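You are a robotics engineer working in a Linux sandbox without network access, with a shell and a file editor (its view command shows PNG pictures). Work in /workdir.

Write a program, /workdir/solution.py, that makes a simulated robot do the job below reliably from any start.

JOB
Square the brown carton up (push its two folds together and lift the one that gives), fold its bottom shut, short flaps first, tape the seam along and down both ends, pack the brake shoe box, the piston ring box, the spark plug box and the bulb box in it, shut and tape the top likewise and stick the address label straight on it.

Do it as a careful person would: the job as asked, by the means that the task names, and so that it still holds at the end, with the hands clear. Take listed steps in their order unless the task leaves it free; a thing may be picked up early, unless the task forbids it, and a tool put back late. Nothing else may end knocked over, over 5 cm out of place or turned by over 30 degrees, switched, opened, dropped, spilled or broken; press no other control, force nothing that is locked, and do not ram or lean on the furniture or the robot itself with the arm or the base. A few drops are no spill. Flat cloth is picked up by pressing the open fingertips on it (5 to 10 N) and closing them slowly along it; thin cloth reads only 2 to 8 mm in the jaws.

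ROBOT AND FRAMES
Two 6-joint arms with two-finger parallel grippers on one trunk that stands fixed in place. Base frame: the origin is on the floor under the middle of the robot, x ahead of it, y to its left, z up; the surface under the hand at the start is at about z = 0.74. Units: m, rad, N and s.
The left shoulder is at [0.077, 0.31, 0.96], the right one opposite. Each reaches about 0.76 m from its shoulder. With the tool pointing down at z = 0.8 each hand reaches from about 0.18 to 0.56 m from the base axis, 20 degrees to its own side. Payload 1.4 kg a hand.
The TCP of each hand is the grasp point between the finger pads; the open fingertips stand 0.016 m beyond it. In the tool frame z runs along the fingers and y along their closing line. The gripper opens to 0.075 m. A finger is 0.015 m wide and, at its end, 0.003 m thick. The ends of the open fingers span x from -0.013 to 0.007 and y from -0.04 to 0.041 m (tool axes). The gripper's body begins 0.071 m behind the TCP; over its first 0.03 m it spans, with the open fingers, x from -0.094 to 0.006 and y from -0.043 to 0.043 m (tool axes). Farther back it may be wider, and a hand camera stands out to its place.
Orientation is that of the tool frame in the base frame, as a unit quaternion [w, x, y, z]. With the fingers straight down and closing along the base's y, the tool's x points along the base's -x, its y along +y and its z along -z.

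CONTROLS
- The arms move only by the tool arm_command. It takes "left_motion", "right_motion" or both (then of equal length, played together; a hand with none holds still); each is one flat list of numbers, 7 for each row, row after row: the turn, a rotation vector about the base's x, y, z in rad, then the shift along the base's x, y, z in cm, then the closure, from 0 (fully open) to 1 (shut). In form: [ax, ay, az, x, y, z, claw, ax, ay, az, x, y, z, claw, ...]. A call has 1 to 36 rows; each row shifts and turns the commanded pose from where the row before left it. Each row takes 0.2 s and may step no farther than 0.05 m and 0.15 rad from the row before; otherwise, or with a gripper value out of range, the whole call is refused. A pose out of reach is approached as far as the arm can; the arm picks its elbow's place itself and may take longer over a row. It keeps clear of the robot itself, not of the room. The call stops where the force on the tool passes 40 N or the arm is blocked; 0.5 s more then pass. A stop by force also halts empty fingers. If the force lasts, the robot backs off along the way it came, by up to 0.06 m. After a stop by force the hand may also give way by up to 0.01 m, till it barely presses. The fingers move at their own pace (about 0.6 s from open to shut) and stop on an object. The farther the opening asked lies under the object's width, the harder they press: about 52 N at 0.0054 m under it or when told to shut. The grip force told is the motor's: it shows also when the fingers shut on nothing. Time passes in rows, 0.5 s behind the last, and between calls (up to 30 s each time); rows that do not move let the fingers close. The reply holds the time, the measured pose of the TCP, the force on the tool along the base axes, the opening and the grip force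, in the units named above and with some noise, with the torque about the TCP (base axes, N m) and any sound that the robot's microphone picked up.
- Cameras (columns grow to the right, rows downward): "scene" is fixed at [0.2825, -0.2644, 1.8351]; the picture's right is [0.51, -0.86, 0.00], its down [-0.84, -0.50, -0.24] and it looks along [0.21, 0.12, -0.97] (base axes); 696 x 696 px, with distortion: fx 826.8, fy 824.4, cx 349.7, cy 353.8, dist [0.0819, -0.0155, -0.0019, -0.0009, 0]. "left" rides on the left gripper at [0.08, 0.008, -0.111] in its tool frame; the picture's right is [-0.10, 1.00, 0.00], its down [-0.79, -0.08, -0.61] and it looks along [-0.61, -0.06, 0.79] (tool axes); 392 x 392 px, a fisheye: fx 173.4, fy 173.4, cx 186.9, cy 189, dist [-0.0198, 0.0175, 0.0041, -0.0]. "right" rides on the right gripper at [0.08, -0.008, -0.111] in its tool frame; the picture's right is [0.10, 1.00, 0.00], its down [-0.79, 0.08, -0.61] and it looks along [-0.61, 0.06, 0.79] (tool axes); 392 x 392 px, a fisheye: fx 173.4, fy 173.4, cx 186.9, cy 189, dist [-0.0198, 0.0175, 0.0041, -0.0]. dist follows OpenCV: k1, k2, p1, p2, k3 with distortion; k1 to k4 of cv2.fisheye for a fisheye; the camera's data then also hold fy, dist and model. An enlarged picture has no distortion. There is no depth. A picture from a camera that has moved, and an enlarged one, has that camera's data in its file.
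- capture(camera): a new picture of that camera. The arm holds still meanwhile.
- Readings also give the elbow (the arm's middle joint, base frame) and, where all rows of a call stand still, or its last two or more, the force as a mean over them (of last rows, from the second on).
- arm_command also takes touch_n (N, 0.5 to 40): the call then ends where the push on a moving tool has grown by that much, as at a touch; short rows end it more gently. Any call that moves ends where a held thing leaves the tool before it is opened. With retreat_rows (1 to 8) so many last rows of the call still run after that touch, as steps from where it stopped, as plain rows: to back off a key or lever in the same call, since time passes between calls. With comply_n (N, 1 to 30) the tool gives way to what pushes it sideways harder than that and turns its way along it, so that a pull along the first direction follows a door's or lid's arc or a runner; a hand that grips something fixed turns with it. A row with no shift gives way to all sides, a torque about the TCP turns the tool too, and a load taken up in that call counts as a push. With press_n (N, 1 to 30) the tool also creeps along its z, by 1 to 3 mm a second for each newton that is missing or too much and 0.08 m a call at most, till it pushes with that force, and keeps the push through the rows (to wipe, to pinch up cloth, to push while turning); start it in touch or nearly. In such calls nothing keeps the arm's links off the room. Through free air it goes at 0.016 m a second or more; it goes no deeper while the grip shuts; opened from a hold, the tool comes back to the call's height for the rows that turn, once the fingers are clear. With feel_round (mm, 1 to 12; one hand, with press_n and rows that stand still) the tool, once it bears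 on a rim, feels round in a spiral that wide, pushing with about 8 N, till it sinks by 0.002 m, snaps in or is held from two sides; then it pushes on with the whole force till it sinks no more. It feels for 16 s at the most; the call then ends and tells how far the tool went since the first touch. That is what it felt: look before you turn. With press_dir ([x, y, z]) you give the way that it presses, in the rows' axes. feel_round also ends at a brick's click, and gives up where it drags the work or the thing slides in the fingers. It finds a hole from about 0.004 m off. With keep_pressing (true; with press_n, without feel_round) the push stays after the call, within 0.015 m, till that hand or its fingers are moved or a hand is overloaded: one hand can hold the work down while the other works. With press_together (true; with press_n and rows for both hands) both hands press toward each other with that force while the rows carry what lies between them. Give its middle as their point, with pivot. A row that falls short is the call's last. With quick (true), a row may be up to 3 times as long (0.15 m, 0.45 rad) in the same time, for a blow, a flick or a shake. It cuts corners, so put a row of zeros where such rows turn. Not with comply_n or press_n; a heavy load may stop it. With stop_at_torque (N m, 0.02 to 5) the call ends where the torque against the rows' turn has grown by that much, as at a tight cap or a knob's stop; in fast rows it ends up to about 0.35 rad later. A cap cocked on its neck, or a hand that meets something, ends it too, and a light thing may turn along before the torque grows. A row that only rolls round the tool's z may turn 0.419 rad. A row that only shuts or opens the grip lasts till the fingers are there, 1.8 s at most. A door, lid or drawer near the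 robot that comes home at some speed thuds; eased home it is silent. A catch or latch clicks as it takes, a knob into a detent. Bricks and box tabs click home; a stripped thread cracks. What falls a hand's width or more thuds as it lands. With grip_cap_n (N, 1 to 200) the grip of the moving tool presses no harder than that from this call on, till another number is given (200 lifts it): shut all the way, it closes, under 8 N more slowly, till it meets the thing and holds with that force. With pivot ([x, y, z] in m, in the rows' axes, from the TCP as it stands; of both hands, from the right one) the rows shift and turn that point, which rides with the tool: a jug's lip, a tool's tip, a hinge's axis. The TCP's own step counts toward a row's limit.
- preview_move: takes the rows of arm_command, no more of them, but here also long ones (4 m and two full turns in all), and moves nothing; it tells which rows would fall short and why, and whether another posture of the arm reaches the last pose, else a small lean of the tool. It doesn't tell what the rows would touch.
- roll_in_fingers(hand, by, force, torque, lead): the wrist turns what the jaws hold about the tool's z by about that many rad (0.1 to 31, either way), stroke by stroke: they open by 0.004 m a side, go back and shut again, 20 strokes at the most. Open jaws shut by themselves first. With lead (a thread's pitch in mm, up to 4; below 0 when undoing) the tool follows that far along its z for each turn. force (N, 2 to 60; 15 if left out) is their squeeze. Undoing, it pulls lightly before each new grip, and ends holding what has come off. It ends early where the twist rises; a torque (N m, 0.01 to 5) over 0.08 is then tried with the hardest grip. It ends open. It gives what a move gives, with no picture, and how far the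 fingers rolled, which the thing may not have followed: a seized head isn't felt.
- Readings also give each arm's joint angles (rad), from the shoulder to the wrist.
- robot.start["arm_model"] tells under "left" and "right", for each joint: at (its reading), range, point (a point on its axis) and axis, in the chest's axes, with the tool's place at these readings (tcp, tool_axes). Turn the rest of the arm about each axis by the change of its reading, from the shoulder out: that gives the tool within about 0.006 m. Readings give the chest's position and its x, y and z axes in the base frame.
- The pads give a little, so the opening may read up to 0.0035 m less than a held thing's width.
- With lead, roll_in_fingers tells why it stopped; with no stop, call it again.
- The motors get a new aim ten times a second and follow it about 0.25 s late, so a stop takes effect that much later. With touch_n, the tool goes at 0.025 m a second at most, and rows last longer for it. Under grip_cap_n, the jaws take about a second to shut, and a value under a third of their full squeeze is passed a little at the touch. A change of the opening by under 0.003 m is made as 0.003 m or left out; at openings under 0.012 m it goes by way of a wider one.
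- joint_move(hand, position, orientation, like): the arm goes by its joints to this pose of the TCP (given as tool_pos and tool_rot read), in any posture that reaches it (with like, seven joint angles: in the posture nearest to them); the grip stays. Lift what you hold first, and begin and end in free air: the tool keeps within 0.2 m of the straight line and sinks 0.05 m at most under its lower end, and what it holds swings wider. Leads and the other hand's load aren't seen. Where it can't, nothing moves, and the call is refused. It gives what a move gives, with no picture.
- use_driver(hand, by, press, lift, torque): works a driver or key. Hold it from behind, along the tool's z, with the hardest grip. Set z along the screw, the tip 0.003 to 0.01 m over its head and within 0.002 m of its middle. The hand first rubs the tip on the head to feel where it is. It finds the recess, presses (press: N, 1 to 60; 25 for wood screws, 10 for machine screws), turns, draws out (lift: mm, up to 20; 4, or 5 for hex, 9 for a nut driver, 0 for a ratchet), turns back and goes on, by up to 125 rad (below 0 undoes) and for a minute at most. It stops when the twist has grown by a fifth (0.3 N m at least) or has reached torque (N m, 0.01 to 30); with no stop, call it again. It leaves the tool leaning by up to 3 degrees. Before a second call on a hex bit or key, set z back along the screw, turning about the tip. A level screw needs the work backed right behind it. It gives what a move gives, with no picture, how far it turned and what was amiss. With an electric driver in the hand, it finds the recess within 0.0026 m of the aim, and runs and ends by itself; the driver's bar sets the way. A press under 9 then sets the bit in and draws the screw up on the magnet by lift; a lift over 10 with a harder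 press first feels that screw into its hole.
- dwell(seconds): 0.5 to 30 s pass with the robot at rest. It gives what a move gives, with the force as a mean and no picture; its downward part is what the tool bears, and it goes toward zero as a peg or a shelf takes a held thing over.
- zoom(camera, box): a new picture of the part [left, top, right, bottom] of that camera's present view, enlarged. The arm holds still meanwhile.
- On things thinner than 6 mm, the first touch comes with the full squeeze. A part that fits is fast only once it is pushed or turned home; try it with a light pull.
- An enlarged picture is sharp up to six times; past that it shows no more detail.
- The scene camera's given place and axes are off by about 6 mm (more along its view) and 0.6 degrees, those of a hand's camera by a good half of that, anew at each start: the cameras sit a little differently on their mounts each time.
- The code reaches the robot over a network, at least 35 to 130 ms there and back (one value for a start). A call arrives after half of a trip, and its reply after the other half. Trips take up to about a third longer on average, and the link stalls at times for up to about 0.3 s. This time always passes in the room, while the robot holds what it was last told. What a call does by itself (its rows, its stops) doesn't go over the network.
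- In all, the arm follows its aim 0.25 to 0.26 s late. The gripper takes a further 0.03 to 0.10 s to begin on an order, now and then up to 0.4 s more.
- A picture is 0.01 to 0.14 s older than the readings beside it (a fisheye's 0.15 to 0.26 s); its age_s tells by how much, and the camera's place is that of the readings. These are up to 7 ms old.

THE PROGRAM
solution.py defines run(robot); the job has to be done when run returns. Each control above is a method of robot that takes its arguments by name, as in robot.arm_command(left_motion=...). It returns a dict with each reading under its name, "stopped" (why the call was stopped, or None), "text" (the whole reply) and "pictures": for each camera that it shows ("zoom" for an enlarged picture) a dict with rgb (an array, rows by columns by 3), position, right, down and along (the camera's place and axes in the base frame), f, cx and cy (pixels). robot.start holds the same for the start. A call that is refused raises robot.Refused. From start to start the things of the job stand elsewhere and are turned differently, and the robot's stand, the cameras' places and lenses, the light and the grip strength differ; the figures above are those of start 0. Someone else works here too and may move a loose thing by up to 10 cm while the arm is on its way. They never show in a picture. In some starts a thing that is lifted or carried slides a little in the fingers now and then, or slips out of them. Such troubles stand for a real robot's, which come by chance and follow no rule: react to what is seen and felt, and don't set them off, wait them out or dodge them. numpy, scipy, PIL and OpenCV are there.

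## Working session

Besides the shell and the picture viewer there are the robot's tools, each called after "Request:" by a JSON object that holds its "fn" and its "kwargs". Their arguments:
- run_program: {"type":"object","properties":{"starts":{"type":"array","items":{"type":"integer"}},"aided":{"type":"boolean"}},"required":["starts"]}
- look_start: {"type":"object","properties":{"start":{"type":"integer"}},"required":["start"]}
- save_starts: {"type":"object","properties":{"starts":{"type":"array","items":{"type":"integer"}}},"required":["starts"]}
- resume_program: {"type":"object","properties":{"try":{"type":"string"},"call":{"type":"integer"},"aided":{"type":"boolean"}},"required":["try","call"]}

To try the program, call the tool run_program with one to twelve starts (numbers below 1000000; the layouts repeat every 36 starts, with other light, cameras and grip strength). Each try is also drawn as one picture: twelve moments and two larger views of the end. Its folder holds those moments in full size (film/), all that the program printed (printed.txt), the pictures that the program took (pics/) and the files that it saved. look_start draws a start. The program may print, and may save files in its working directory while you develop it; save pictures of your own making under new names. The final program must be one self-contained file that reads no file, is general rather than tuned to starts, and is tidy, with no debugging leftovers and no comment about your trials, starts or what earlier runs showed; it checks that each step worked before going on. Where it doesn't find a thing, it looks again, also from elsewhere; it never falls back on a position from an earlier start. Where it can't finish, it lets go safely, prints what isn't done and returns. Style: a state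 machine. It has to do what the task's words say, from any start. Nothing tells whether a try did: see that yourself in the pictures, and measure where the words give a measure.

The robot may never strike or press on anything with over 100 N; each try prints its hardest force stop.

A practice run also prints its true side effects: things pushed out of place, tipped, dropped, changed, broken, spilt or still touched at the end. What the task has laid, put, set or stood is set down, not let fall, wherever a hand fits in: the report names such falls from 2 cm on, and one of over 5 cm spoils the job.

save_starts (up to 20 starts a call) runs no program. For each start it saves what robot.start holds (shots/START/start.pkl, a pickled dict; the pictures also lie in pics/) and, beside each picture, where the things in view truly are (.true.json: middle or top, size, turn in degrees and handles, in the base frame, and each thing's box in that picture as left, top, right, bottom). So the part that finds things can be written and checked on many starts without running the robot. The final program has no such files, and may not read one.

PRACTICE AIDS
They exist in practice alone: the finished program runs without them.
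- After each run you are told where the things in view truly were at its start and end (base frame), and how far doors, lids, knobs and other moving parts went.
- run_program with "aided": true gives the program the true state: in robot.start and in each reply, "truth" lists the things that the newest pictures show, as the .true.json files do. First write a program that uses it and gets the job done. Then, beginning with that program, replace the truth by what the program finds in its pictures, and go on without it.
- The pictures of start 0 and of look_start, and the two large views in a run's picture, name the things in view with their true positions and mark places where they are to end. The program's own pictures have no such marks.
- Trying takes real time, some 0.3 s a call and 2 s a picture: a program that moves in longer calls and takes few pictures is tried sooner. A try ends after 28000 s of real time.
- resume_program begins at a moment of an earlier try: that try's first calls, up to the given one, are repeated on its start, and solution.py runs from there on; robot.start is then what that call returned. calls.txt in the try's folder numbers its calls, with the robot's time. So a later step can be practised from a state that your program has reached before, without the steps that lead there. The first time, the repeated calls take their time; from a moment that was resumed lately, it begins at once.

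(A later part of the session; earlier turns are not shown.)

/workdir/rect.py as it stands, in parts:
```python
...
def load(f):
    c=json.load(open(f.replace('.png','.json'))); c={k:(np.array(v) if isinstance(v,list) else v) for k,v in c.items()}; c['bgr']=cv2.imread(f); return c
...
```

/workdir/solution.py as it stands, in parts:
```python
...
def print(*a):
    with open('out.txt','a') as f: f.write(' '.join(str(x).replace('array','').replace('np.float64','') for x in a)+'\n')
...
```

```bash
cd /workdir; cat dev.py job.py
```

```text
from arm import *
import pickle,glob,os,sys
np.set_printoptions(precision=3,suppress=True,linewidth=170)
def print(*a):
    with open('out.txt','a') as f: f.write(' '.join(str(x).replace('array','').replace('np.float64','') for x in a)+'\n')
def mm(v): return np.round(np.asarray(v)*1000).astype(int)
def project(pic,P):
    d=np.atleast_2d(P)-pic['position']; x=d@pic['right'];y=d@pic['down'];z=d@pic['along']
    m=pic.get('model'); fy=pic.get('fy',pic['f'])
    if m=='fisheye':
        r=np.hypot(x,y)+1e-12; t=np.arctan2(r,z); k=pic['dist']; td=t*(1+k[0]*t**2+k[1]*t**4+k[2]*t**6+k[3]*t**8); a,b=x/r*td,y/r*td
    else:
        a,b=x/z,y/z
        if m=='radial':
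            k1,k2,p1,p2,k3=pic['dist']; r2=a*a+b*b; g=1+k1*r2+k2*r2*r2+k3*r2**3
            a,b=a*g+2*p1*a*b+p2*(r2+2*a*a),b*g+p1*(r2+2*b*b)+2*p2*a*b
    return np.column_stack([pic['cx']+pic['f']*a,pic['cy']+fy*b])
def plain(o):
    if isinstance(o,Aim): return ('Aim',vars(o))
    return o
class Dev(Arms):
    def __init__(s,robot):
        s.T={}; s.mem={}; s.n=-1; s.cam=robot.start.get('pictures',{}).get('scene'); s.seen=[]; s.quiet=False
        super().__init__(robot); s.L,s.Rt=s.left,s.right
        if s.clock>0:
            best=[]
            for f in sorted(glob.glob('/workdir/runs/*/log.pkl'),key=os.path.getmtime)[::-1][:60]:
                with open(f,'rb') as fh:
                    while fh.peek(1):
                        e=pickle.load(fh)
                        if abs(e['t']-s.clock)<31: best.append((np.abs(np.array(e['q'])-[h.q for h in s.hands]).max()+0.01*abs(e['t']-s.clock),len(best),f,e))
            d,_,f,e=min(best); print('resumed',f[14:-8],e['n'],'dt %.2f d %.3f'%(e['t']-s.clock,d))
            s.T={**e['T'],**s.T}; s.mem=e['mem']; s.n=e['n']; s.cam=e['cam']
            for h,d in zip(s.hands,e['h']):
                h.sent,h.sense,h.trim,h.load=d[:4]; h.aim=Aim(**d[4])
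                if len(d)>5: h.carried=d[5]
    def read(s,r):
        s.n+=1
        if 'clock' in r: s.clock=r['clock']
        if 'left_force' in r: s.last=r
        for t in r.get('truth',[]): s.T[t['name'].replace('brown carton ','')]=t
        s.seen=[t['name'].replace('brown carton ','') for t in r.get('truth',[])]
        extra=[l for l in r.get('text','').split('\n') if 'sound' in l or 'heard' in l or 'thud' in l]
        if extra: print('  note',extra)
        return super().read(r)
    def log(s):
        with open('log.pkl','ab') as f:
            pickle.dump(dict(t=s.clock,n=s.n,T=s.T,seen=s.seen,mem=s.mem,q=[h.q for h in s.hands],cam=s.cam and {k:v for k,v in s.cam.items() if k!='rgb'},h=[(h.sent,h.sense,h.trim,h.load,vars(h.aim),h.carried) for h in s.hands]),f)
    def play(s,commands,**o):
        for h,c in commands.items():
            q=np.array([x[0] for x in c]); ov=np.maximum(JOINT_LOW-q,q-JOINT_HIGH).max(0)
            if ov.max()>0.02: print('  !limit',h.name,np.round(np.degrees(np.maximum(ov,0))))
        try: super().play(commands,**o)
        except Trouble as e: print('  STOP',e)
        s.log()
        if not s.quiet: s.show(*commands)
    def F(s,h): return np.array(s.last[h.name+'_force'])
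    def show(s,*hs):
        print('#%d'%s.n,*['| %s %s e%s r%s F%s%s'%(h.name[0],mm(h.point(h.aim.at)),mm(h.point(h.aim.at)-h.aim.point),np.round(np.degrees(rotvec(h.R@h.aim.R.T))).astype(int),np.round(s.F(h)).astype(int),' w%.1f'%(h.width*1000) if 0.0005<h.width<0.074 else '') for h in hs])
    def snap(s,cam='scene'):
        p=s.read(s.robot.capture(camera=cam))['pictures'][cam]
        if cam=='scene': s.cam=p
        s.log(); return p
    def wait(s,t): s.read(s.robot.dwell(seconds=t)); s.log()
    def look(s,P,half=0.2,cam='scene'):
        if cam=='scene':
            if s.cam is None: s.snap()
            c=s.cam
        else:
            h=getattr(s,cam); R=h.R; sg=h.side
            c=dict(position=h.point(vec(.08,.008*sg,-.111)),right=R@[-.1*sg,1,0],down=R@[-.79,-.08*sg,-.61],along=R@[-.61,-.06*sg,.79],f=173.4,cx=190,cy=190,model='fisheye',dist=[0,0,0,0])
        u,v=project(c,P)[0]; W=696 if cam=='scene' else 392
        a=min(W/2,half*c['f']/norm(np.array(P)-c['position'])); u=np.clip(u,a,W-a); v=np.clip(v,a,W-a)
        r=s.read(s.robot.zoom(camera=cam,box=[int(u-a),int(v-a),int(u+a),int(v+a)]))['pictures']['zoom']; s.log(); return r
def guard(f):
    def run(robot):
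        import traceback
        try: f(Dev(robot))
        except Exception: print(traceback.format_exc()[-700:])
    return run
def cpose(b):
    """middle of the front wall, carton axes (u,t,n), opening angle"""
    th=[b.T[n]['now'] if n!='back wall' else 180-b.T[n]['now'] for n in ('left wall','right wall','back wall') if n in b.seen] or [b.T['left wall']['now']]
    t=th[0]; e=vec(cos(t),0,sin(t)); m=vec(-sin(t),0,cos(t)); A=vec(-.12,0,.00175); B=A+.24*X
    M={'brown carton':('centre',0*X),'left wall':('centre',A+.085*e+.00175*m),'right wall':('centre',B+.085*e-.00175*m),'back wall':('centre',A+.17*e+.12*X+.00175*Z)}
    for s,nm in ((-1,'bottom'),(1,'top')):
        M['front %s flap'%nm]=('pivot',s*.0507*Y); M['back %s flap'%nm]=('pivot',M['back wall'][1]+s*.0507*Y)
        for k in ('left','right'): M['%s %s flap'%(k,nm)]=('pivot',M[k+' wall'][1]+s*.0468*Y)
    ns=[n for n in M if n in b.seen]; P=np.array([M[n][1] for n in ns]); Q=np.array([b.T[n][M[n][0]] for n in ns])
    if len(ns)<3: print('  !cpose few',ns)
    R=Rotation.align_vectors(Q-Q.mean(0),P-P.mean(0))[0].as_matrix()
    return Q.mean(0)-R@P.mean(0),R,t
def cmid(b):
    O,R,t=cpose(b); return O+R@vec(.085*cos(t),0,.00175+.085*sin(t)),R
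def cs(b):
    O,R,t=cpose(b); print('   C',mm(cmid(b)[0]),'y%.0f p%.0f'%(bearing(R[:,0]),np.degrees(np.arccos(-R[2,1])))+(' r%.0f'%np.degrees(np.arcsin(R[2,0])) if abs(R[2,0])>0.03 else '')+(' th%.0f'%t if abs(t-89)>3 else ''),' '.join('%s=%d%s'%(''.join(w[0] for w in n.split()[:2]),t['now'],'' if n in b.seen else '?') for n,t in sorted(b.T.items()) if 'flap' in n and abs(t['now'])>2.5 and not (b.mem.get('done','-') in n and t['now']>87)))


def things(b,*skip):
    out=[Block((0.80,-0.165,0.87),(0.2,0.42,0.27))]
    for n,t in b.T.items():
        if n in skip or not (n.endswith('box') or n in('label feeder','red tape gun') or 'leaflet' in n or 'sheet' in n): continue
        out.append(Block(t['centre'],t['size'],rot(Z,t['yaw'])))
    return out
def tube(b,size=(0.247,0.274,0.177)):
    c,R=cmid(b); return Block(c,size,R)
from dev import *
def roll_path(c,Rc,edge,yaw,slant,side,off,lead=12,reach=0.137):
    """c,Rc: lying tube (Rc=[u,t,n], t away from the robot); edge: where the far lower edge ends"""
    E=vec(0,reach,-0.0885); H=vec(0,-0.0507,0.0868); P=vec(off,-0.137+0.016,0.0868)
    Rt=frame(vec(sin(slant),cos(slant),0),side*vec(cos(slant),-sin(slant),0))
    e0=c+Rc@E; out=[]; y0=bearing(Rc[:,1])
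    for phi,k,dz,ld in ((0,0,0,0),(10,0.1,0.004,8),(22,0.5,0.008,10),(34,0.9,0.006,12),(45,1,0.0,12),(57,1,-0.004,10),(70,1,-0.004,2),(80,1,-0.002,-6),(90,1,0,-16)):
        R=rot(Z,y0+k*(yaw-y0))@np.column_stack([-Y,X,Z])@rot(X,-phi); e=e0+k*(edge-e0)+dz*Z
        F=R@rot(X,-ld); h=e+R@(H-E)
        out.append((Aim(h+F@(P-H),F@rot(X,-12*(phi==0))@Rt,SHUT,at=ZERO),Block(e-R@E,vec(0.247,0.274,0.177),R)))
    return out
def stand_up(b,edge,yaw=0,reach=0.137):
    c,Rc=cmid(b); h=b.left; t=Rc[:,1]*np.sign(Rc[0,1]); Rc=np.column_stack([np.cross(t,Z),t,Z])
    opts=[(s,sd,o) for s in (30,40) for sd in (-1,) for o in (-0.03,0)]
    def score(a):
        p=roll_path(c,Rc,edge,yaw,*a,reach=reach); return merit(h,[x[0] for x in p])+2*a[2]
    a=max(opts,key=score); print(a,'%.2f'%score(a)); p=[x[0] for x in roll_path(c,Rc,edge,yaw,*a,reach=reach)]
    print([round(h.room(x)) for x in p])
    g=p[0].but(grip=closure(0.04)); pre=g.by(-0.045*Rc[:,1])
    b.travel(h,pre,things(b)+[tube(b)],g); cs(b); b.grip(h,SHUT); cs(b)
    for x in p[1:]: b.go(h,x,speed=0.1,rate=30); cs(b)
    b.grip(h,closure(0.04)); cs(b)
    b.shift(h,-0.05*h.aim.R[:,2]+0.02*Z); cs(b)

HALF={'left':0.12,'right':0.12,'near':0.085,'far':0.085}
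CARD,FLAP=0.0035,0.086
class Box:
    """A carton that stands: middle on the table, bearing of its forward axis, height of the long flaps' creases"""
    def __init__(s,xy,yaw,rim):
        s.c=vec(xy[0],xy[1],rim); s.f=heading(yaw); s.a=np.cross(Z,s.f); s.angle=dict.fromkeys(HALF,0.0)
        s.R=np.column_stack([s.f,s.a,Z])
    def out(s,k): return {'left':s.a,'right':-s.a,'near':-s.f,'far':s.f}[k]
    def crease(s,k): return s.c+HALF[k]*s.out(k)-(0.004*Z if HALF[k]>0.1 else 0)
    def axes(s,k,al):
        o=s.out(k); return cos(al)*Z-sin(al)*o, cos(al)*o+sin(al)*Z
    def on(s,k,al,r,off=0.0,side=0.0):
        d,n=s.axes(k,al); return s.crease(k)+r*d+(CARD+off)*n+side*np.cross(Z,s.out(k))
    def blocks(s,**angles):
        out=[]
        for k,al in {**s.angle,**angles}.items():
            o=s.out(k); e=np.cross(Z,o); w=0.17 if HALF[k]>0.1 else 0.24; cr=s.crease(k); h=cr[2]-TABLE
            out.append(Block(cr+CARD/2*o-h/2*Z,(CARD,w,h),np.column_stack([o,e,Z])))
            if al is not None:
                d,n=s.axes(k,al); out.append(Block(s.on(k,al,FLAP/2,-CARD/2),(CARD,w,FLAP),np.column_stack([n,e,d])))
        return out
def true_box(b):
    c,R=cmid(b); up='bottom' if R[2,1]<0 else 'top'; n=R[:,2]; sg=np.sign(n[0])
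    B=Box(c,bearing(n*sg),c[2]+0.0507)
    lr=('left','right') if R[1,0]<0 else ('right','left'); nf=('front','back') if sg>0 else ('back','front')
    for k,nm in zip(('left','right','near','far'),lr+nf): B.angle[k]=b.T['%s %s flap'%(nm,up)]['now']
    return B
def moment(k,al): return (0.15+0.25*np.radians(al))*(1 if HALF[k]>0.1 else 1.4)
def fold_plan(b,B,h,k,path,side=0.0,others=lambda al:{}):
    o=B.out(k); aims=[Aim(B.on(k,al,r,0.012,side),None,SHUT) for al,r in path]
    st=cone(-Z,-o,(0,15,30,45,60),range(-75,76,25),range(0,360,20))
    stacks=[st[st[:,:,2]@-B.axes(k,al)[1]>0.45] for al,r in path]
    aims,m=choose(h,aims,stacks,[things(b)+B.blocks(**{k:al},**others(al)) for al,r in path],gap=0.015)
    print(h.name,k,'m%.2f'%m,[(np.round(a.R[:,2],1),np.round(a.R[:,0],1)) for a in (aims[0],aims[-1])])
    return [a.but(point=B.on(k,al,r,0.002,side),push=-moment(k,al)/r*B.axes(k,al)[1]) for a,(al,r) in zip(aims,path)]


def pad_plan(b,B,h,k,path,w=0.034,others=lambda al:{},sides=(0,)):
    o=B.out(k); st=cone(-Z,-o,(0,12,24,36,48,60),range(-180,180,30),range(0,360,15)); res=[]
    for s in (1,-1):
      for side in sides:
        aims=[];stacks=[]
        for al,r in path:
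            n=B.axes(k,al)[1]; aims.append(Aim(B.on(k,al,r,0.012,side),None,closure(w),at=vec(-0.003,s*w/2,0.016)))
            pad=s*st[:,:,1]@n; along=-st[:,:,2]@n
            stacks.append(st[(pad>np.interp(al,[30,75],[0.55,-0.15]))&(along>0.35)])
        res.append(choose(h,aims,stacks,[things(b)+B.blocks(**{k:al},**others(al)) for al,r in path],gap=0.015)+(s,side))
    aims,m,s,side=max(res,key=lambda x:x[1])
    print(h.name,k,'m%.2f'%m,s,side,[(np.round(a.R[:,2],1),np.round(a.R[:,1],1)) for a in (aims[0],aims[3],aims[-1])])
    out=[]
    for a,(al,r) in zip(aims,path):
        ps=np.interp(al,[0,50,90,135],[50,0,0,-30]); F=moment(k,al)/(r*sin(ps+al))
        out.append(a.but(point=B.on(k,al,r,0.001,side),push=-F*(cos(ps)*Z+sin(ps)*o)))
    return out

def ori(o,lam,flip=1): return frame(-cos(lam)*Z-sin(lam)*o, flip*(cos(lam)*o-sin(lam)*Z))
def carry(b,B,h,k,xy,yaw,depth=0.02):
    """pinch upright flap k from above and set the box at xy, yaw"""
    B2=Box(xy,yaw,B.c[2]); turn=B2.R@B.R.T; o=B.out(k); e=np.cross(Z,o); best=[]
    for sl in range(-60,61,10):
      for s in (1,-1):
        for side in (-0.04,0,0.04):
            z=-cos(sl)*Z+sin(sl)*e; R=frame(z,s*np.cross(o,z))
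            a=Aim(B.on(k,0,FLAP-depth,-CARD/2,side),R,SHUT,at=ZERO); c=Aim(B2.on(k,0,FLAP-depth,-CARD/2,side),turn@R,SHUT,at=ZERO)
            best.append((float(merit(h,[a.by(0.05*Z),a,a.toward(c,.5),c,c.by(0.05*Z)]))-abs(sl)/300-abs(side),len(best),a,c))
    m,_,a,c=max(best); print('carry m%.2f'%m,a.R[:,2],a.R[:,0])
    g=a.but(grip=closure(0.04)); b.travel(h,g.by(0.055*Z),things(b)+B.blocks(),g,speed=0.15); b.grip(h,SHUT)
    b.go(h,a.by(0.006*Z),a.toward(c,.5).by(0.006*Z),c.by(0.006*Z),c,speed=0.08,rate=30); b.grip(h,closure(0.04)); b.shift(h,0.055*Z); cs(b)
def pair_fold(b,B,path,r=0.064,w=0.06):
    out=[]
    for h,k in ((b.left,'left'),(b.right,'right')):
        o=B.out(k); out.append([Aim(B.on(k,al,r,0.003),ori(o,lam),closure(w),push=-moment(k,al)/r*B.axes(k,al)[1]) for al,lam in path])
        print([round(h.room(a)) for a in out[-1]])
    return out

GRASP=vec(-0.056,-0.0175,-0.002); ROLLER=vec(0.142,-0.052,0.0)
def gun_grip(beta,gamma=0,rev=1): return rot(X,gamma)@frame(sin(beta)*X-cos(beta)*Z,rev*X)
def gun_axes(pull,lean):
    e=48-lean
    x=-cos(e)*pull-sin(e)*Z; y=-sin(e)*pull+cos(e)*Z
    return np.column_stack([x,y,np.cross(x,y)])
def gun_aim(P,pull,lean,Rg,push=ZERO): return Aim(P,gun_axes(pull,lean)@Rg,SHUT,push=push,at=Rg.T@(ROLLER-GRASP))

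def hook(B,al,lam,tilt,side,w=0.04,r=0.066,k=0.6):
    z=unit(-Z-np.tan(np.radians(lam))*B.a+np.tan(np.radians(tilt))*B.f); y=unit(B.f-z*(z@B.f)); x=np.cross(y,z)
    s=1 if x@B.a>0 else -1
    return Aim(B.on('far',al,r,0.001,side),np.column_stack([s*x,s*y,z]),closure(w),at=vec(-0.002,s*w/2,0.016),push=-k*moment('far',al)/r*B.axes('far',al)[1])
def shove(B,al,lam,side,w=0.05,r=0.066,k=0.6):
    return Aim(B.on('near',al,r,0.003,side),ori(-B.f,lam),closure(w),push=-k*moment('near',al)/r*B.axes('near',al)[1])

def pinch(B,al,lam=68,r=0.05,side=0.1,k='near'):
    d,n=B.axes(k,al)
    R=frame(-cos(lam)*d-sin(lam)*B.a,-d)
    return Aim(B.on(k,al,r,-CARD/2)+side*B.a,R,SHUT,at=ZERO)
def bar(B,lam=44,swing=-5,f=0.035): return Aim(B.c+0.012*B.a+f*B.f-0.003*Z,rot(Z,swing)@ori(-B.a,lam,-1),SHUT,at=vec(-0.045,0,-0.018))
def gun_now(b):
    g=b.T['red tape gun']; return np.array(g['centre']),rot(Z,g['yaw'])
def gun_take(c,G,Rg): return Aim(c+G@GRASP,G@Rg,closure(0.06),at=ZERO)
def seam_hold(B,side,force,lam=40,w=0.045,up=0.0): return Aim(B.c+side*B.a+(CARD+0.002+up)*Z,ori(B.a,lam),closure(w),push=-force*Z)
def gun_weight(h,Rg,on=True): h.load=(3.5*on,Rg.T@(vec(0.03,0,0)-GRASP))
def take_gun(b,Rg,blocks):
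    R=b.right; a=gun_take(*gun_now(b),Rg); b.travel(R,a.by(0.06*Z),blocks); b.settle(R); b.go(R,a,speed=0.06); b.settle(R); b.grip(R,SHUT); gun_weight(R,Rg); R.trim*=0
    b.shift(R,0.05*Z)
def lay_gun(b,c,G,Rg):
    R=b.right; a=gun_take(c,G,Rg).but(grip=SHUT); b.go(R,a.by(0.04*Z)); b.settle(R); b.go(R,a,speed=0.04); gun_weight(R,Rg,False); b.go(R,a,hold=1); b.grip(R,closure(0.06)); R.trim*=0; b.shift(R,0.07*Z)
def gun_true(b,Rg):
    g=b.T['red tape gun']; G=b.right.R@Rg.T
    a=unit(G@[-.093,-.018,0]); t=unit(np.array(g['handles'][0])-g['centre']); G=turned(np.cross(a,t))@G
    return np.array(g['centre']),G
def gs(b,B,Rg):
    c,G=gun_true(b,Rg); p=c+G@ROLLER-B.c-CARD*Z
    print('   roller a,f,z',mm([p@B.a,p@B.f,p[2]]),'lean %.0f'%(48-np.degrees(np.arctan2(-G[2,0],-G[:,0]@B.a))),'' if 'red tape gun' in b.seen else '(old)')
def gun_balls(Rg): return np.array([[*(Rg.T@(p-GRASP)),r] for p,r in ((vec(0.037,0.008,0),0.058),(ROLLER,0.025),(vec(0.1,-0.03,0),0.03),(vec(-0.13,-0.018,0),0.016))])
def roll_at(B,Rg,a,z,lean,fa=0,fz=0): return gun_aim(B.c+a*B.a+(CARD+z)*Z,B.a,lean,Rg,push=fa*B.a+fz*Z)
def tapes(b): print('   ',[(n,{k:v for k,v in b.T[n].items() if k!='name'}) for n in b.seen if 'tape' in n and 'gun' not in n] or '')

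def straddle(h,B,B2,sa,sf,w=0.06,depth=0.024):
    """aims that carry a corner of B to that of B2"""
    best=None; delta=wrap(bearing(B2.f)-bearing(B.f)); Bs=[Box(B.c+k*(B2.c-B.c),bearing(B.f)+k*delta,B.c[2]) for k in np.linspace(0,1,5)]
    for s in (1,-1):
      for t in (0,8,16,24):
        aims=[]
        for C in Bs:
            b_=unit(sa*C.a+sf*C.f); corner=C.c+sa*0.1235*C.a+sf*0.0885*C.f; p=corner-b_*(w/2-0.008)+(CARD-depth)*Z
            rad=unit((p-h.base)*[1,1,0]); side=np.cross(Z,b_); lean=np.tan(np.radians(t))*rad; lean=lean-0.5*side*(lean@side)
            z=unit(-Z+lean); aims.append(Aim(p,frame(z,s*b_),closure(w),push=-3*unit(corner-C.c)))
        m=min(min(h.room(a,a.by(0.045*Z)) for a in aims),20)-t/4
        if best is None or m>best[0]: best=(m,aims,s,t)
    print(h.name,'straddle',round(best[0]),best[2:]); return best[1]
def turn_box(b,B,xy,delta):
    B2=Box(xy,bearing(B.f)+delta,B.c[2])
    sa,sf=min([(sa,sf) for sa in (1,-1) for sf in (1,-1)],key=lambda s:abs(wrap(bearing(s[0]*0.1235*B.a+s[1]*0.0885*B.f)+delta/2-118)))
    l,r=straddle(b.left,B,B2,sa,sf),straddle(b.right,B,B2,-sa,-sf); bl=things(b)+B.blocks(left=None,right=None,near=90,far=90)
    off=lambda a,up:a.by(-0.025*unit(a.push)+up*Z,push=ZERO)
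    b.travel(b.left,off(l[0],0.045),bl); b.travel(b.right,off(r[0],0.045),bl)
    b.move(off(l[0],0),off(r[0],0),speed=0.08); b.move(l[0],r[0],speed=0.04); cs(b)
    b.move(l[1:],r[1:],speed=0.07,rate=25); cs(b)
    b.move([off(l[-1],0),off(l[-1],0.045)],[off(r[-1],0),off(r[-1],0.045)],speed=0.08); cs(b)
def shut_blocks(b,B,*skip): return things(b,*skip)+B.blocks(left=None,right=None,near=90,far=90)
def box_now(b):
    c,R=cmid(b); n=R[:,2]*np.sign(R[0,2]); return Box(c,bearing(n),c[2]+0.0507)

def tip_plan(h,B,xy,d=0.04,rise=0.025,high=0.127,pitch=(45,85)):
    """aims of a hand that has a pad on an end wall and its other finger on the near wall while the box tips forward"""
    o=h.side*B.a; B2=Box(xy,0,0); aims=[];stacks=[];blocks=[]; e=np.sqrt(0.075**2-d*d-rise*rise)
    P=vec(*B.c[:2],TABLE)+(d-0.0885)*B.f+high*Z; end=vec(*xy,TABLE)+(0.177-d)*Z
    for phi in (0,15,30,45,60,75,90):
        T=rot(B.a,phi); arm=T@((d-0.177)*B.f+high*Z)
        p=P+phi/90*(end-P); p[2]=TABLE+arm[2]+0.004*sin(2*phi)
        y=T@unit(e*o+d*B.f-rise*Z); z0=unit(T@B.f-y*(y@T@B.f))
        st=np.concatenate([rot(y,np.arange(-70,71,2))@np.column_stack([np.cross(s*y,z0),s*y,z0]) for s in (1,-1)])
        p_=np.degrees(np.arctan2(-st[:,2,2],st[:,:,2]@B.f)); st=st[abs(p_-np.interp(phi,[0,90],pitch))<3]
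        aims.append(Aim(p+0.1235*o-0.0375*y,None,OPEN)); stacks.append(st)
        blocks.append([Block(p-arm+T@(-0.0885*B.f+0.095*Z),(0.177-0.012,0.247-0.012,0.19),T@B.R)])
    return choose(h,aims,stacks,blocks,gap=0.002,steady=0.3)
```

```bash
cd /workdir; ls runs | tr '\n' ' '; for n in 022 024 033 038 039 043 044; do d=$(ls -d runs/${n}_*); echo "=== $d"; awk '/^@guard/{p=1} p' $d/solution.py | tail -45; done
```

```text
003_start7 004_start7 005_start7 006_start7 007_start10 008_start10 009_start20 010_start20 011_start20 012_start20 013_start34 014_start20 015_start20 016_start20 017_start20 018_start20 019_start20 020_start20 021_start20 021_start7 022_start20 023_start20 024_start20 025_start20 026_start20 027_start20 028_start20 029_start20 030_start20 031_start20 032_start20 033_start20 034_start20 035_start20 036_start20 037_start20 038_start20 039_start20 040_start20 041_start20 042_start20 043_start20 044_start20 045_start20 046_start20 047_start20 048_start20 049_start20 050_start20 051_start20 052_start20 053_start20 054_start20 055_start20 056_start20 057_start20 === runs/022_start20
@guard
def run(b):
    O,R,t=cpose(b); u,w,_=R.T; O[2]=TABLE
    A=O-0.121*u; B=O+0.12*u; C=B+0.171*u
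    RL=lambda a: frame(-Z+0.1*w+np.tan(np.radians(a))*u,-w); RR=lambda a: frame(-Z-np.tan(np.radians(a))*u+0.2*w,-w)
    l=Aim(A-0.015*u,RL(15),SHUT); r=Aim(C+0.015*u,RR(5),SHUT)
    b.move(l.by(0.1*Z),r.by(0.1*Z),free=True)
    b.move(l.by(0.02*Z),r.by(0.02*Z),hold=2)
    b.move(l.but(push=-4*Z),r.but(push=-4*Z),hold=1,speed=0.04)
    zl,zr=[h.point()[2]-TABLE for h in b.hands]
    def go(th,f,al,ar):
        c=B+0.174*(cos(th)*u+sin(th)*Z)+zr*Z; d=unit(A-c)
        b.move(Aim(A-0.003*u+zl*Z,RL(al),push=f*u*0.95-9*Z),Aim(c,RR(ar),push=f*d-(4*Z if th<1 else 0)),speed=0.06,hold=1)
        print('   ',(th,f,al,ar),b.T['brown carton']['centre'],b.T['left wall']['now'],b.T['back wall']['now'])
    b.move(Aim(A+0.003*u+zl*Z,RL(15),push=-1*Z),Aim(C-0.003*u+zr*Z,RR(5),push=-1*Z),speed=0.03)
    go(0,8,15,5)
    for al,ar in ((15,5),(15,-5),(15,-15),(5,-15),(5,-5),(5,5),(-5,0)):
        go(14,18,al,ar)
        if cpose(b)[2]>6: break
    else: return
    b.look(O+0.08*u,0.35)
    for th,f in ((25,18),(35,14),(45,10),(60,8),(75,7),(90,6),(100,6)):
        go(th,f,np.interp(th,[14,60],[al,58]),np.interp(th,[14,60],[ar,0]))
    b.look(O+0.08*u,0.35)
    b.go(b.right,b.right.aim.by(0.05*u+0.02*Z,push=ZERO)); cs(b); b.wait(5); cs(b)
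    b.look(O+0.08*u,0.35)
=== runs/024_start20
@guard
def run(b):
    O,R,t=cpose(b); u,w,_=R.T; u=unit(u*[1,1,0]); O[2]=TABLE
    def th(): return b.T['left wall']['now'],b.T['brown carton']['centre']
    l,r=b.left.aim,b.right.aim
    fl=l.push*[1,1,0]-0.4*7*Z*0
    b.move([l.by(0.012*Z,push=fl+2*Z),l.by(0.012*Z+0.11*u,push=fl+2*Z),l.by(0.11*u)],[r.by(0.012*Z),r.by(0.012*Z+0.11*u),r.by(0.11*u)],speed=0.06); cs(b)
    O=O+0.11*u; A=O-0.121*u; B=O+0.12*u
    def at(t,f):
        c=B+0.168*(cos(t)*u+sin(t)*Z)+0.004*(sin(t)*u-cos(t)*Z); return r.but(point=c,push=f)
    b.go(b.right,*[at(t,4*unit(-u-Z)) for t in (75,90,105,115)],speed=0.06); print(th())
    b.go(b.left,b.left.aim.by(-0.01*u+0.005*Z,push=ZERO),b.left.aim.by(-0.16*u+0.09*Z,push=ZERO)); print(th())
    for t in (130,145,160): b.go(b.right,at(t,-2*Z),speed=0.06); print(th())
    b.wait(5); b.look(O,0.3)
    for t in (145,130,115,100,90,80,70): b.go(b.right,at(t,ZERO),speed=0.06); print(th())
    b.shift(b.right,0.05*u+0.08*Z); o=[]
    for s in (0.5,2,8,16): b.wait(s); o.append(th()[0])
    print(o); cs(b)
=== runs/033_start20
@guard
def run(b):
    stand_up(b,vec(0.31,-0.17,TABLE))
    b.wait(3); cs(b); b.look(vec(0.4,-0.17,0.9),0.3)
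=== runs/038_start20
@guard
def run(b):
    b.quiet=True; carry(b,true_box(b),b.left,'near',(0.35,-0.125),0); b.quiet=False
    B=true_box(b); l,r=pair_fold(b,B,((0,52),(15,50),(30,48),(50,45),(70,40),(90,33),(90,33)))
    b.travel(b.left,l[0].by(0.03*B.a+0.04*Z,push=ZERO),things(b)+B.blocks()); b.travel(b.right,r[0].by(-0.03*B.a+0.04*Z,push=ZERO),things(b)+B.blocks())
    b.move(l[0].by(0.012*B.a,push=ZERO),r[0].by(-0.012*B.a,push=ZERO)); b.learn(*b.hands)
    b.move(l[0].but(push=ZERO),r[0].but(push=ZERO),speed=0.04); cs(b)
    for i in range(1,7): b.move(l[i],r[i],speed=0.05); cs(b); b.learn(*b.hands)
    b.look(B.c,0.2)
    for t in (5,15,30,30): b.wait(t); b.show(*b.hands); cs(b)
=== runs/039_start20
@guard
def run(b):
    B=true_box(b); b.quiet=True
    off(b,B,95); b.wait(10); cs(b); b.wait(30); cs(b); b.quiet=False
    l,r=pair_fold(b,B,((70,40),(90,33),(110,28),(125,25)))
    for i in range(4): b.move(l[i].but(push=l[i].push*0.6),r[i].but(push=r[i].push*0.6),speed=0.05); cs(b); b.learn(*b.hands)
    b.wait(5); cs(b); b.quiet=True
    off(b,B,115); b.wait(10); cs(b); b.wait(30); cs(b)
=== runs/043_start20
@guard
def run(b):
    b.quiet=True; B=true_box(b); L,R=b.hands
    b.move(L.aim.by(0.07*Z+0.03*Y),R.aim.by(0.07*Z-0.03*Y))
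    b.travel(R,Aim(vec(0.3,-0.45,1.0),tool(0,30),SHUT),things(b)+B.blocks())
    B2=Box((0.38,-0.14),21,B.c[2]); a,c=pinch(B,0,63),pinch(B2,0,63); g=a.but(grip=closure(0.04))
    b.travel(L,g.by(-0.06*g.R[:,2]),things(b)+B.blocks(),g,speed=0.15); b.grip(L,SHUT)
    b.go(L,a.by(0.005*Z),c.by(0.005*Z),c,speed=0.08,rate=30); cs(b); B=B2; B.angle.update(left=76,right=76); b.quiet=False
    b.travel(R,bar(B).by(0.06*Z),things(b)+B.blocks()); b.go(R,bar(B).but(push=-2*Z),speed=0.04); cs(b)
    def P(al): return pinch(B,al,63).but(push=-3*Z,twist=0.6*moment('far',al)*B.a)
    b.go(L,P(15),P(35),P(55),rate=25); cs(b)
    b.go(R,R.aim.by(0.1*Z,push=ZERO)); b.go(L,P(72),rate=25); cs(b); B.angle.update(near=72,left=90,right=90)
    s=shove(B,72,35,0.015,r=0.06)
    b.travel(R,s.by(0.04*Z,push=ZERO),things(b)+B.blocks()); b.go(R,s,speed=0.04); cs(b)
    b.go(L,L.aim.by(0.004*Z,push=ZERO,twist=ZERO,grip=closure(0.016)),hold=2); b.shift(L,-0.07*L.aim.R[:,2]); cs(b)
    b.go(R,shove(B,90,35,0.015,r=0.06).but(push=-18*Z),speed=0.04); cs(b); B.angle.update(near=90)
    l=[hook(B,al,40,np.interp(al,[0,70],[15,0]),0.065,0.045,0.063,0.9) for al in (0,15,30,45,60,75)]
    b.travel(L,l[0].by(0.015*B.f+0.045*Z,push=ZERO),things(b)+B.blocks(),l[0].by(0.012*B.f,push=ZERO))
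    for x in l[1:]: b.go(L,x,speed=0.05); cs(b); b.learn(L)
    L.trim*=0; b.go(L,seam_hold(B,0.065,14),speed=0.04); cs(b)
    b.go(R,R.aim.by(0.05*Z,push=ZERO)); cs(b)
    b.travel(R,Aim(vec(0.35,-0.52,0.92),tool(-30,20),OPEN),things(b)+B.blocks(left=None,right=None,near=90,far=90)); cs(b); b.look(B.c,0.2)
=== runs/044_start20
@guard
def run(b):
    B=true_box(b); L,R=b.hands; b.quiet=True
    l=[hook(B,al,40,np.interp(al,[0,70],[15,0]),0.065,w,0.063,0.9) for al,w in ((0,0.075),(15,0.06),(30,0.045),(45,0.045),(60,0.045),(75,0.045))]
    b.travel(L,l[0].by(0.04*B.f+0.05*Z,push=ZERO),things(b)+B.blocks(),l[0].by(0.04*B.f,push=ZERO)); b.quiet=False
    for x in l[1:]: b.go(L,x,speed=0.05); cs(b); b.learn(L)
    L.trim*=0; b.go(L,seam_hold(B,0.065,14),speed=0.04); cs(b)
    b.go(R,R.aim.by(0.05*Z,push=ZERO)); cs(b); bl=things(b,'red tape gun')+B.blocks(left=None,right=None,near=90,far=90); b.quiet=True
    b.travel(R,Aim(vec(0.35,-0.52,0.92),tool(-30,20),OPEN),bl); b.snap('right')
    Rg=gun_grip(10,0,-1); take_gun(b,Rg,bl); G=rot(Z,42); lay_gun(b,vec(0.37,-0.53,0.767)-G@GRASP,G,Rg); b.snap('right'); print(b.T['red tape gun'])
    Rg=gun_grip(18,-5); take_gun(b,Rg,bl); b.show(R); b.shift(R,0.15*Z); cs(b)
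    b.go(R,R.aim); b.look(B.c,0.2); b.snap('right')
```

```bash
cd /workdir; for n in 049 051 057; do d=$(ls -d runs/${n}_*); echo "=== $d"; awk '/^@guard/{p=1} p' $d/solution.py | tail -45; done; cat shots/20/pics/000_scene.true.json | python3 -c "
import json,sys
d=json.load(sys.stdin)
d=d if isinstance(d,list) else d.get('things',d)
for t in d:
    if 'flap' in t['name'] or 'wall' in t['name']: continue
    print(t)"
```

```text
=== runs/049_start20
@guard
def run(b):
    B=box_now(b); L,R=b.hands; Rg=gun_grip(18,-5); bl=shut_blocks(b,B,'red tape gun')
    R.carried=gun_balls(Rg); G=rot(Z,42); c=vec(0.37,-0.53,0.767)-G@GRASP
    b.quiet=True; b.shift(R,-0.06*B.a+0.02*Z); b.travel(R,gun_take(c,G,Rg).by(0.1*Z,grip=SHUT),bl); R.carried=NOTHING; lay_gun(b,c,G,Rg); b.snap('right'); print(b.T['red tape gun'])
    b.go(L,L.aim.by(0.05*Z,push=ZERO)); b.quiet=False
    turn_box(b,box_now(b),(0.38,-0.16),-90); b.snap()
    turn_box(b,box_now(b),(0.38,-0.14),-90); b.snap()
=== runs/051_start20
@guard
def run(b):
    B=box_now(b); L,R=b.hands; Rg=gun_grip(18,-5); bl=shut_blocks(b,B,'red tape gun'); b.quiet=True
    H=seam_hold(B,0.075,15,35)
    b.travel(L,H.by(0.03*Z,push=ZERO),bl,H.but(push=ZERO),H,speed=0.1)
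    take_gun(b,Rg,bl); R.carried=gun_balls(Rg)
    A=lambda a,z,*r,**k: roll_at(B,Rg,a+0.012,z+0.004,*r,**k).by(0.0*B.f)
    b.travel(R,A(-0.18,-0.055,-60),bl); b.learn(R); b.go(R,A(-0.145,-0.055,-60),speed=0.05); gs(b,B,Rg); R.trim*=0
    for z in (-0.055,-0.04,-0.025,-0.01,0.0):
        b.move(H.but(push=H.push-3.5*B.a),A(-0.135,z,-60,fa=6.5),speed=0.04); gs(b,B,Rg)
    cs(b); b.move(H,A(-0.145,0.0,-60))
    for x in [A(-0.145,0.03,-50),A(-0.112,0.03,-40),A(-0.112,0.012,-40)]+[A(a,0.012,-40,fz=-7) for a in (-0.112,-0.08,-0.04,0.005)]:
        b.go(R,x,speed=0.04,rate=20); gs(b,B,Rg)
    cs(b); b.go(R,A(0.005,0.012,-40),A(0.005,0.06,-40),A(-0.2,0.06,-40))
    G=rot(Z,42); c=vec(0.37,-0.53,0.767)-G@GRASP
    b.travel(R,gun_take(c,G,Rg).by(0.1*Z,grip=SHUT),bl); R.carried=NOTHING; lay_gun(b,c,G,Rg)
    b.go(L,L.aim.by(0.05*Z,push=ZERO)); b.travel(L,Aim(vec(0.3,0.25,1.0),tool(0,30),OPEN),bl); cs(b); b.look(B.c,0.17)
    b.travel(R,Aim(B.c-0.25*B.a+0.03*Z-0.05*B.f,tool(60,20),OPEN),bl); b.look(B.c-0.12*B.a-0.03*Z,0.12,'right')
=== runs/057_start20
@guard
def run(b):
    B=box_now(b); L,R=b.hands; b.quiet=True; b.mem['done']='bottom'
    turn_box(b,B,(0.42,-0.11),4-bearing(B.f)); B=box_now(b); bl=shut_blocks(b,B)
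    (l,m),(r,mr)=[tip_plan(h,B,(0.48,-0.115),pitch=(50,86)) for h in (L,R)]
    off=lambda h,a,n=-B.f: a.by(0.02*h.side*B.a+0.02*n)
    on=lambda h,a: a.by(0.002*h.side*B.a,push=-5*h.side*B.a+0.3*Z)
    b.travel(L,off(L,l[0]).by(0.02*B.a+0.02*Z),bl,off(L,l[0])); b.travel(R,off(R,r[0]).by(-0.02*B.a+0.02*Z),bl,off(R,r[0])); b.learn(L,R); b.quiet=False
    b.move(l[0].by(0.012*B.a),r[0].by(-0.012*B.a),speed=0.04); b.move(on(L,l[0]),on(R,r[0]),speed=0.03); cs(b)
    for i in range(1,7): b.move(on(L,l[i]),on(R,r[i]),speed=0.05,rate=25); cs(b)
    b.move([l[-1],off(L,l[-1],Z)],[r[-1],off(R,r[-1],Z)],speed=0.05); cs(b); L.trim*=0; R.trim*=0; b.snap()
    if abs(cmid(b)[1][2,1])>0.1: return
    b.quiet=True; b.go(R,R.aim.by(0.05*Z-0.1*B.a-0.05*B.f)); b.shift(L,0.04*Z-0.03*B.f); stand_up(b,vec(0.41,-0.13,TABLE)-0.0885*heading(18),18,0.054); b.snap()
{'name': 'brown carton', 'centre': [0.45, -0.165, 0.742], 'size': [0.24, 0.101, 0.004], 'yaw': -90.0, 'tilt': 0, 'foot_top_z': [0.74, 0.743], 'box': [304, 332, 403, 407]}
{'name': 'brake shoe box', 'centre': [0.313, 0.063, 0.758], 'size': [0.115, 0.055, 0.036], 'yaw': -77.0, 'tilt': 0, 'foot_top_z': [0.74, 0.776], 'box': [350, 456, 381, 523]}
{'name': 'brown carton inside', 'top': [0.405, -0.165, 0.828], 'size': [0.228, 0.158], 'yaw': -90.0}
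{'name': 'piston ring box', 'centre': [0.407, 0.212, 0.75], 'size': [0.058, 0.056, 0.02], 'yaw': 168.0, 'tilt': 0, 'foot_top_z': [0.74, 0.76], 'box': [231, 501, 280, 552]}
{'name': 'spark plug box', 'centre': [0.509, 0.239, 0.752], 'size': [0.085, 0.026, 0.024], 'yaw': 155.0, 'tilt': 0, 'foot_top_z': [0.74, 0.764], 'box': [179, 476, 218, 530]}
{'name': 'bulb box', 'centre': [0.638, -0.043, 0.759], 'size': [0.075, 0.04, 0.038], 'yaw': 2.0, 'tilt': 0, 'foot_top_z': [0.74, 0.778], 'box': [218, 308, 267, 352]}
{'name': 'address label', 'centre': [0.635, 0.15, 0.815], 'size': [0.076, 0.114, 0.0], 'yaw': -90.0, 'tilt': 0, 'foot_top_z': [0.814, 0.816], 'box': [123, 373, 206, 450]}
{'name': 'label feeder', 'centre': [0.661, 0.15, 0.777], 'size': [0.12, 0.118, 0.075], 'yaw': -90.0, 'tilt': 0, 'foot_top_z': [0.74, 0.815], 'box': [102, 355, 209, 454]}
```

View /workdir/shots/20/pics/000_scene.png

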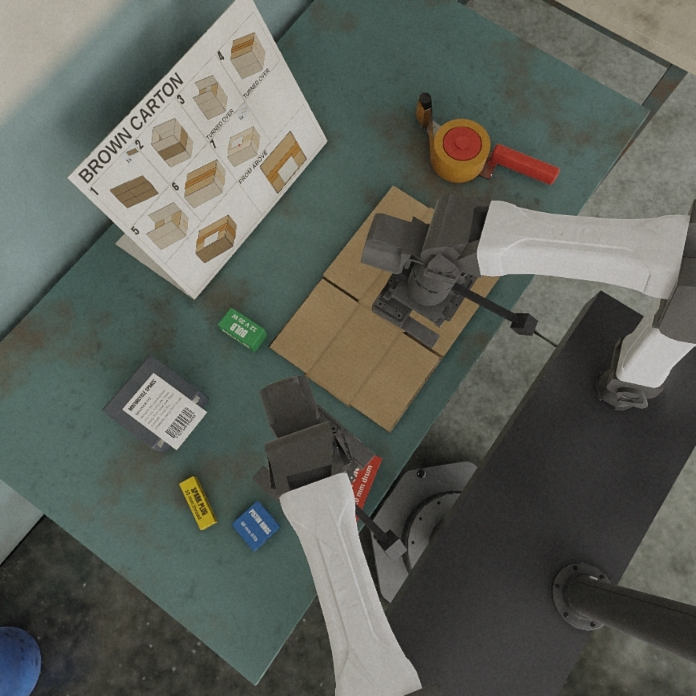

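```bash
cd /workdir; for n in 022 024 033 ; do d=$(ls -d runs/${n}_*); echo "=== $d"; cat $d/out.txt | tr -s ' ' | cut -c1-170; done
```

```text
=== runs/022_start20
#1 | l [450 -28 843] e[0 1 3] r[ 0 -1 0] F[-7 4 -1] | r [ 450 -472 841] e[ 0 -1 1] r[0 0 0] F[-5 2 -1]
#2 | l [451 -30 763] e[ 1 -1 3] r[0 0 0] F[ 1 -1 2] | r [ 449 -473 762] e[-1 -2 2] r[0 0 0] F[0 0 2]
#3 | l [445 -26 740] e[-5 3 0] r[1 1 0] F[-2 2 6] | r [ 444 -470 741] e[-6 1 1] r[1 1 0] F[1 0 8]
#4 | l [445 -38 741] e[-5 9 1] r[2 1 0] F[-6 4 1] | r [ 445 -467 741] e[ -5 -14 0] r[-3 1 -1] F[ 4 -5 1]
#5 | l [452 -46 741] e[ 2 -5 2] r[-1 -1 0] F[5 1 8] | r [ 444 -454 741] e[-6 5 -1] r[1 1 0] F[-4 -4 4]
 (0, 8, 15, 5) [0.45, -0.167, 0.742] 2.0 178.0
#6 | l [451 -50 742] e[ 1 -9 3] r[-1 -1 0] F[ 4 11 7] | r [ 441 -444 781] e[-9 10 -2] r[2 2 0] F[ -1 -17 -1]
 (14, 18, 15, 5) [0.45, -0.167, 0.742] 15.6 164.4
#8 | l [451 -49 742] e[ 1 -8 2] r[-1 -1 0] F[ 6 11 8] | r [ 441 -429 819] e[-9 14 4] r[3 2 0] F[ -2 -17 4]
 (25, 18, (25.282608695652172), (3.8043478260869565)) [0.45, -0.166, 0.743] 29.7 150.3
#9 | l [452 -48 741] e[ 2 -7 1] r[ 0 -1 0] F[5 8 6] | r [ 442 -411 846] e[-8 17 5] r[4 1 1] F[ -2 -10 4]
 (35, 14, (34.630434782608695), (2.717391304347826)) [0.449, -0.166, 0.743] 41.2 138.8
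#10 | l [452 -47 739] e[ 2 -6 -1] r[ 0 -1 0] F[1 7 8] | r [ 444 -391 868] e[-6 17 3] r[4 1 1] F[-1 -7 4]
 (45, 10, (43.97826086956522), (1.6304347826086958)) [0.449, -0.165, 0.743] 51.4 128.6
#11 | l [454 -47 738] e[ 4 -6 -1] r[ 1 -2 0] F[2 3 8] | r [ 443 -352 893] e[-7 20 1] r[4 1 1] F[-1 -4 2]
 (60, 8, (58.0), (0.0)) [0.45, -0.165, 0.743] 67.7 112.3
#12 | l [454 -47 738] e[ 4 -6 -1] r[ 0 -2 0] F[1 1 8] | r [ 445 -307 902] e[-5 24 -7] r[5 2 1] F[-1 -3 -2]
 (75, 7, (58.0), (0.0)) [0.455, -0.166, 0.743] 84.7 95.3
#13 | l [454 -47 738] e[ 4 -6 -2] r[ 0 -2 0] F[3 1 8] | r [ 442 -265 905] e[ -8 20 -11] r[4 2 1] F[-1 -2 -2]
 (90, 6, (58.0), (0.0)) [0.453, -0.166, 0.745] 98.8 81.2
#14 | l [454 -47 738] e[ 4 -6 -2] r[ 0 -2 0] F[3 1 8] | r [ 446 -236 905] e[-4 19 -8] r[4 2 1] F[-5 -2 0]
 (100, 6, (58.0), (0.0)) [0.453, -0.166, 0.749] 107.9 72.1
#16 | r [ 451 -302 932] e[1 3 0] r[1 0 0] F[-1 1 -2]
 C [ 453 -216 813] u [-0.04 -1. -0. ] t [ 1. -0.04 0. ] th 53.9 
 C [ 452 -233 796] u [-0.04 -1. 0. ] t [ 1. -0.04 -0. ] th 37.8 
=== runs/024_start20
#12 | l [ 441 -163 739] e[ -9 -12 -1] r[ 0 -1 -1] F[-5 7 10] | r [ 441 -444 887] e[-8 39 -5] r[8 2 1] F[ 0 -1 5]
 C [ 446 -301 827] u [-0.01 -1. -0. ] t [ 1. -0.01 -0. ] th 76.9 
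#13 | r [ 441 -323 886] e[-8 4 -8] r[1 3 1] F[ 5 -4 1]
(119.9, [0.446, -0.282, 0.75])
#14 | l [456 10 826] e[ 5 1 -3] r[1 0 1] F[ 5 -1 -2]
(114.8, [0.446, -0.262, 0.742])
#15 | r [ 445 -294 870] e[-4 -4 -2] r[0 1 0] F[-1 -1 3]
(125.0, [0.446, -0.258, 0.742])
#16 | r [ 448 -270 842] e[ -1 -10 3] r[-2 0 0] F[ 0 -2 4]
(135.0, [0.447, -0.245, 0.742])
#17 | r [ 451 -258 809] e[ 2 -20 8] r[-4 -1 -1] F[ 1 -5 8]
(135.0, [0.449, -0.2, 0.742])
#20 | r [ 450 -261 838] e[ 1 -1 -2] r[0 0 0] F[ 0 0 -2]
(119.8, [0.447, -0.188, 0.742])
#21 | r [ 449 -289 869] e[ 0 0 -2] r[0 0 0] F[-1 1 -2]
(102.1, [0.448, -0.188, 0.742])
#22 | r [ 448 -326 892] e[-1 1 -2] r[0 0 0] F[ 0 -1 -4]
(92.9, [0.448, -0.188, 0.742])
#23 | r [ 448 -369 906] e[0 0 0] r[0 0 0] F[-5 2 -2]
(92.1, [0.448, -0.188, 0.742])
#24 | r [ 448 -398 909] e[0 1 1] r[0 0 0] F[-5 3 -1]
(92.1, [0.448, -0.188, 0.742])
#25 | r [ 446 -427 906] e[-2 1 1] r[0 0 0] F[-7 3 -2]
(92.1, [0.448, -0.188, 0.742])
#26 | r [ 447 -455 898] e[0 1 1] r[0 0 0] F[-5 3 -1]
(92.1, [0.448, -0.188, 0.742])
#27 | r [ 452 -509 981] e[ 5 -3 4] r[-1 -2 0] F[-6 3 -3]
[92.1, 92.1, 92.1, 92.1]
 C [ 448 -184 829] u [-0.06 -1. 0. ] t [ 1. -0.06 0. ] th 92.1 
=== runs/033_start20
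resumed 024_start20 28 dt 0.00
(40, -1, -0.06) 1.18
[23, 46, 57, 64, 58, 49, 42, 37, 31]
#29 | l [ 335 -116 922] e[4 2 6] r[-1 -1 1] F[-1 3 1] w40.0
 C [ 448 -184 829] u [-0.06 -1. 0. ] t [ 1. -0.06 0. ] th 92.1 
#30 | l [ 334 -119 920] e[ 3 -2 5] r[-1 0 0] F[-1 3 2] w2.8
 C [ 447 -185 832] u [-0.07 -1. -0.02] t [ 1. -0.07 -0.02] th 91.6 bb=-5 
#31 | l [ 340 -119 970] e[ 0 -1 -1] r[0 0 0] F[ 0 1 -3] w2.5
 C [ 429 -183 862] u [-0.08 -1. -0.04] t [ 0.97 -0.07 -0.24] th 90.9 
#32 | l [ 282 -120 1017] e[ 0 -3 -1] r[ 0 0 -1] F[ 1 1 -3] w2.5
 C [ 343 -181 885] u [-0.08 -1. -0.04] t [ 0.89 -0.05 -0.46] th 90.4 
#33 | l [ 233 -113 1046] e[ 2 -1 -1] r[0 0 0] F[ 2 0 -3] w2.5
 C [ 262 -173 898] u [-0.06 -1. -0.03] t [ 0.76 -0.03 -0.65] th 90.4 bb=-1 
#34 | l [ 269 -107 1054] e[ 6 3 -1] r[ 0 -1 1] F[-1 4 -4] w2.5
 C [ 274 -166 904] u [-0.04 -1. -0.03] t [ 0.64 -0. -0.77] th 90.8 bb=-2 
#35 | l [ 329 -108 1051] e[ 2 2 -3] r[0 0 1] F[-3 5 -4] w2.5
 C [ 303 -166 903] u [-0.05 -1. -0.02] t [ 0.47 -0.01 -0.88] th 89.6 
#36 | l [ 388 -110 1039] e[-1 0 0] r[0 0 0] F[-5 4 -4] w2.5
 C [ 345 -167 898] u [-0.06 -1. -0. ] t [ 0.34 -0.02 -0.94] th 88.9 bb=2 
#37 | l [ 428 -108 1023] e[-3 2 2] r[0 1 1] F[-6 5 -3] w2.5
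 C [ 372 -166 891] u [-0.06 -1. 0. ] t [ 0.19 -0.01 -0.98] th 90.5 bb=7 
#38 | l [ 461 -108 1000] e[-5 2 5] r[0 1 1] F[-6 6 -2] w2.8
 C [ 395 -166 880] u [-0.06 -1. 0. ] t [ 0.04 -0.01 -1. ] th 91.3 bb=15 
#39 | l [ 463 -109 1001] e[-3 1 5] r[0 0 0] F[-6 5 -2] w39.7
 C [ 379 -165 876] u [ 0.02 -1. -0. ] t [ 0. 0. -1.] th 89.0 
#40 | l [ 458 -80 1055] e[ 3 -2 3] r[-1 -1 0] F[ 0 0 -1] w39.7
 C [ 379 -165 876] u [ 0.02 -1. -0. ] t [ 0. 0. -1.] th 89.0 
 C [ 379 -165 876] u [ 0.02 -1. -0. ] t [ 0. 0. -1.] th 89.0 
```

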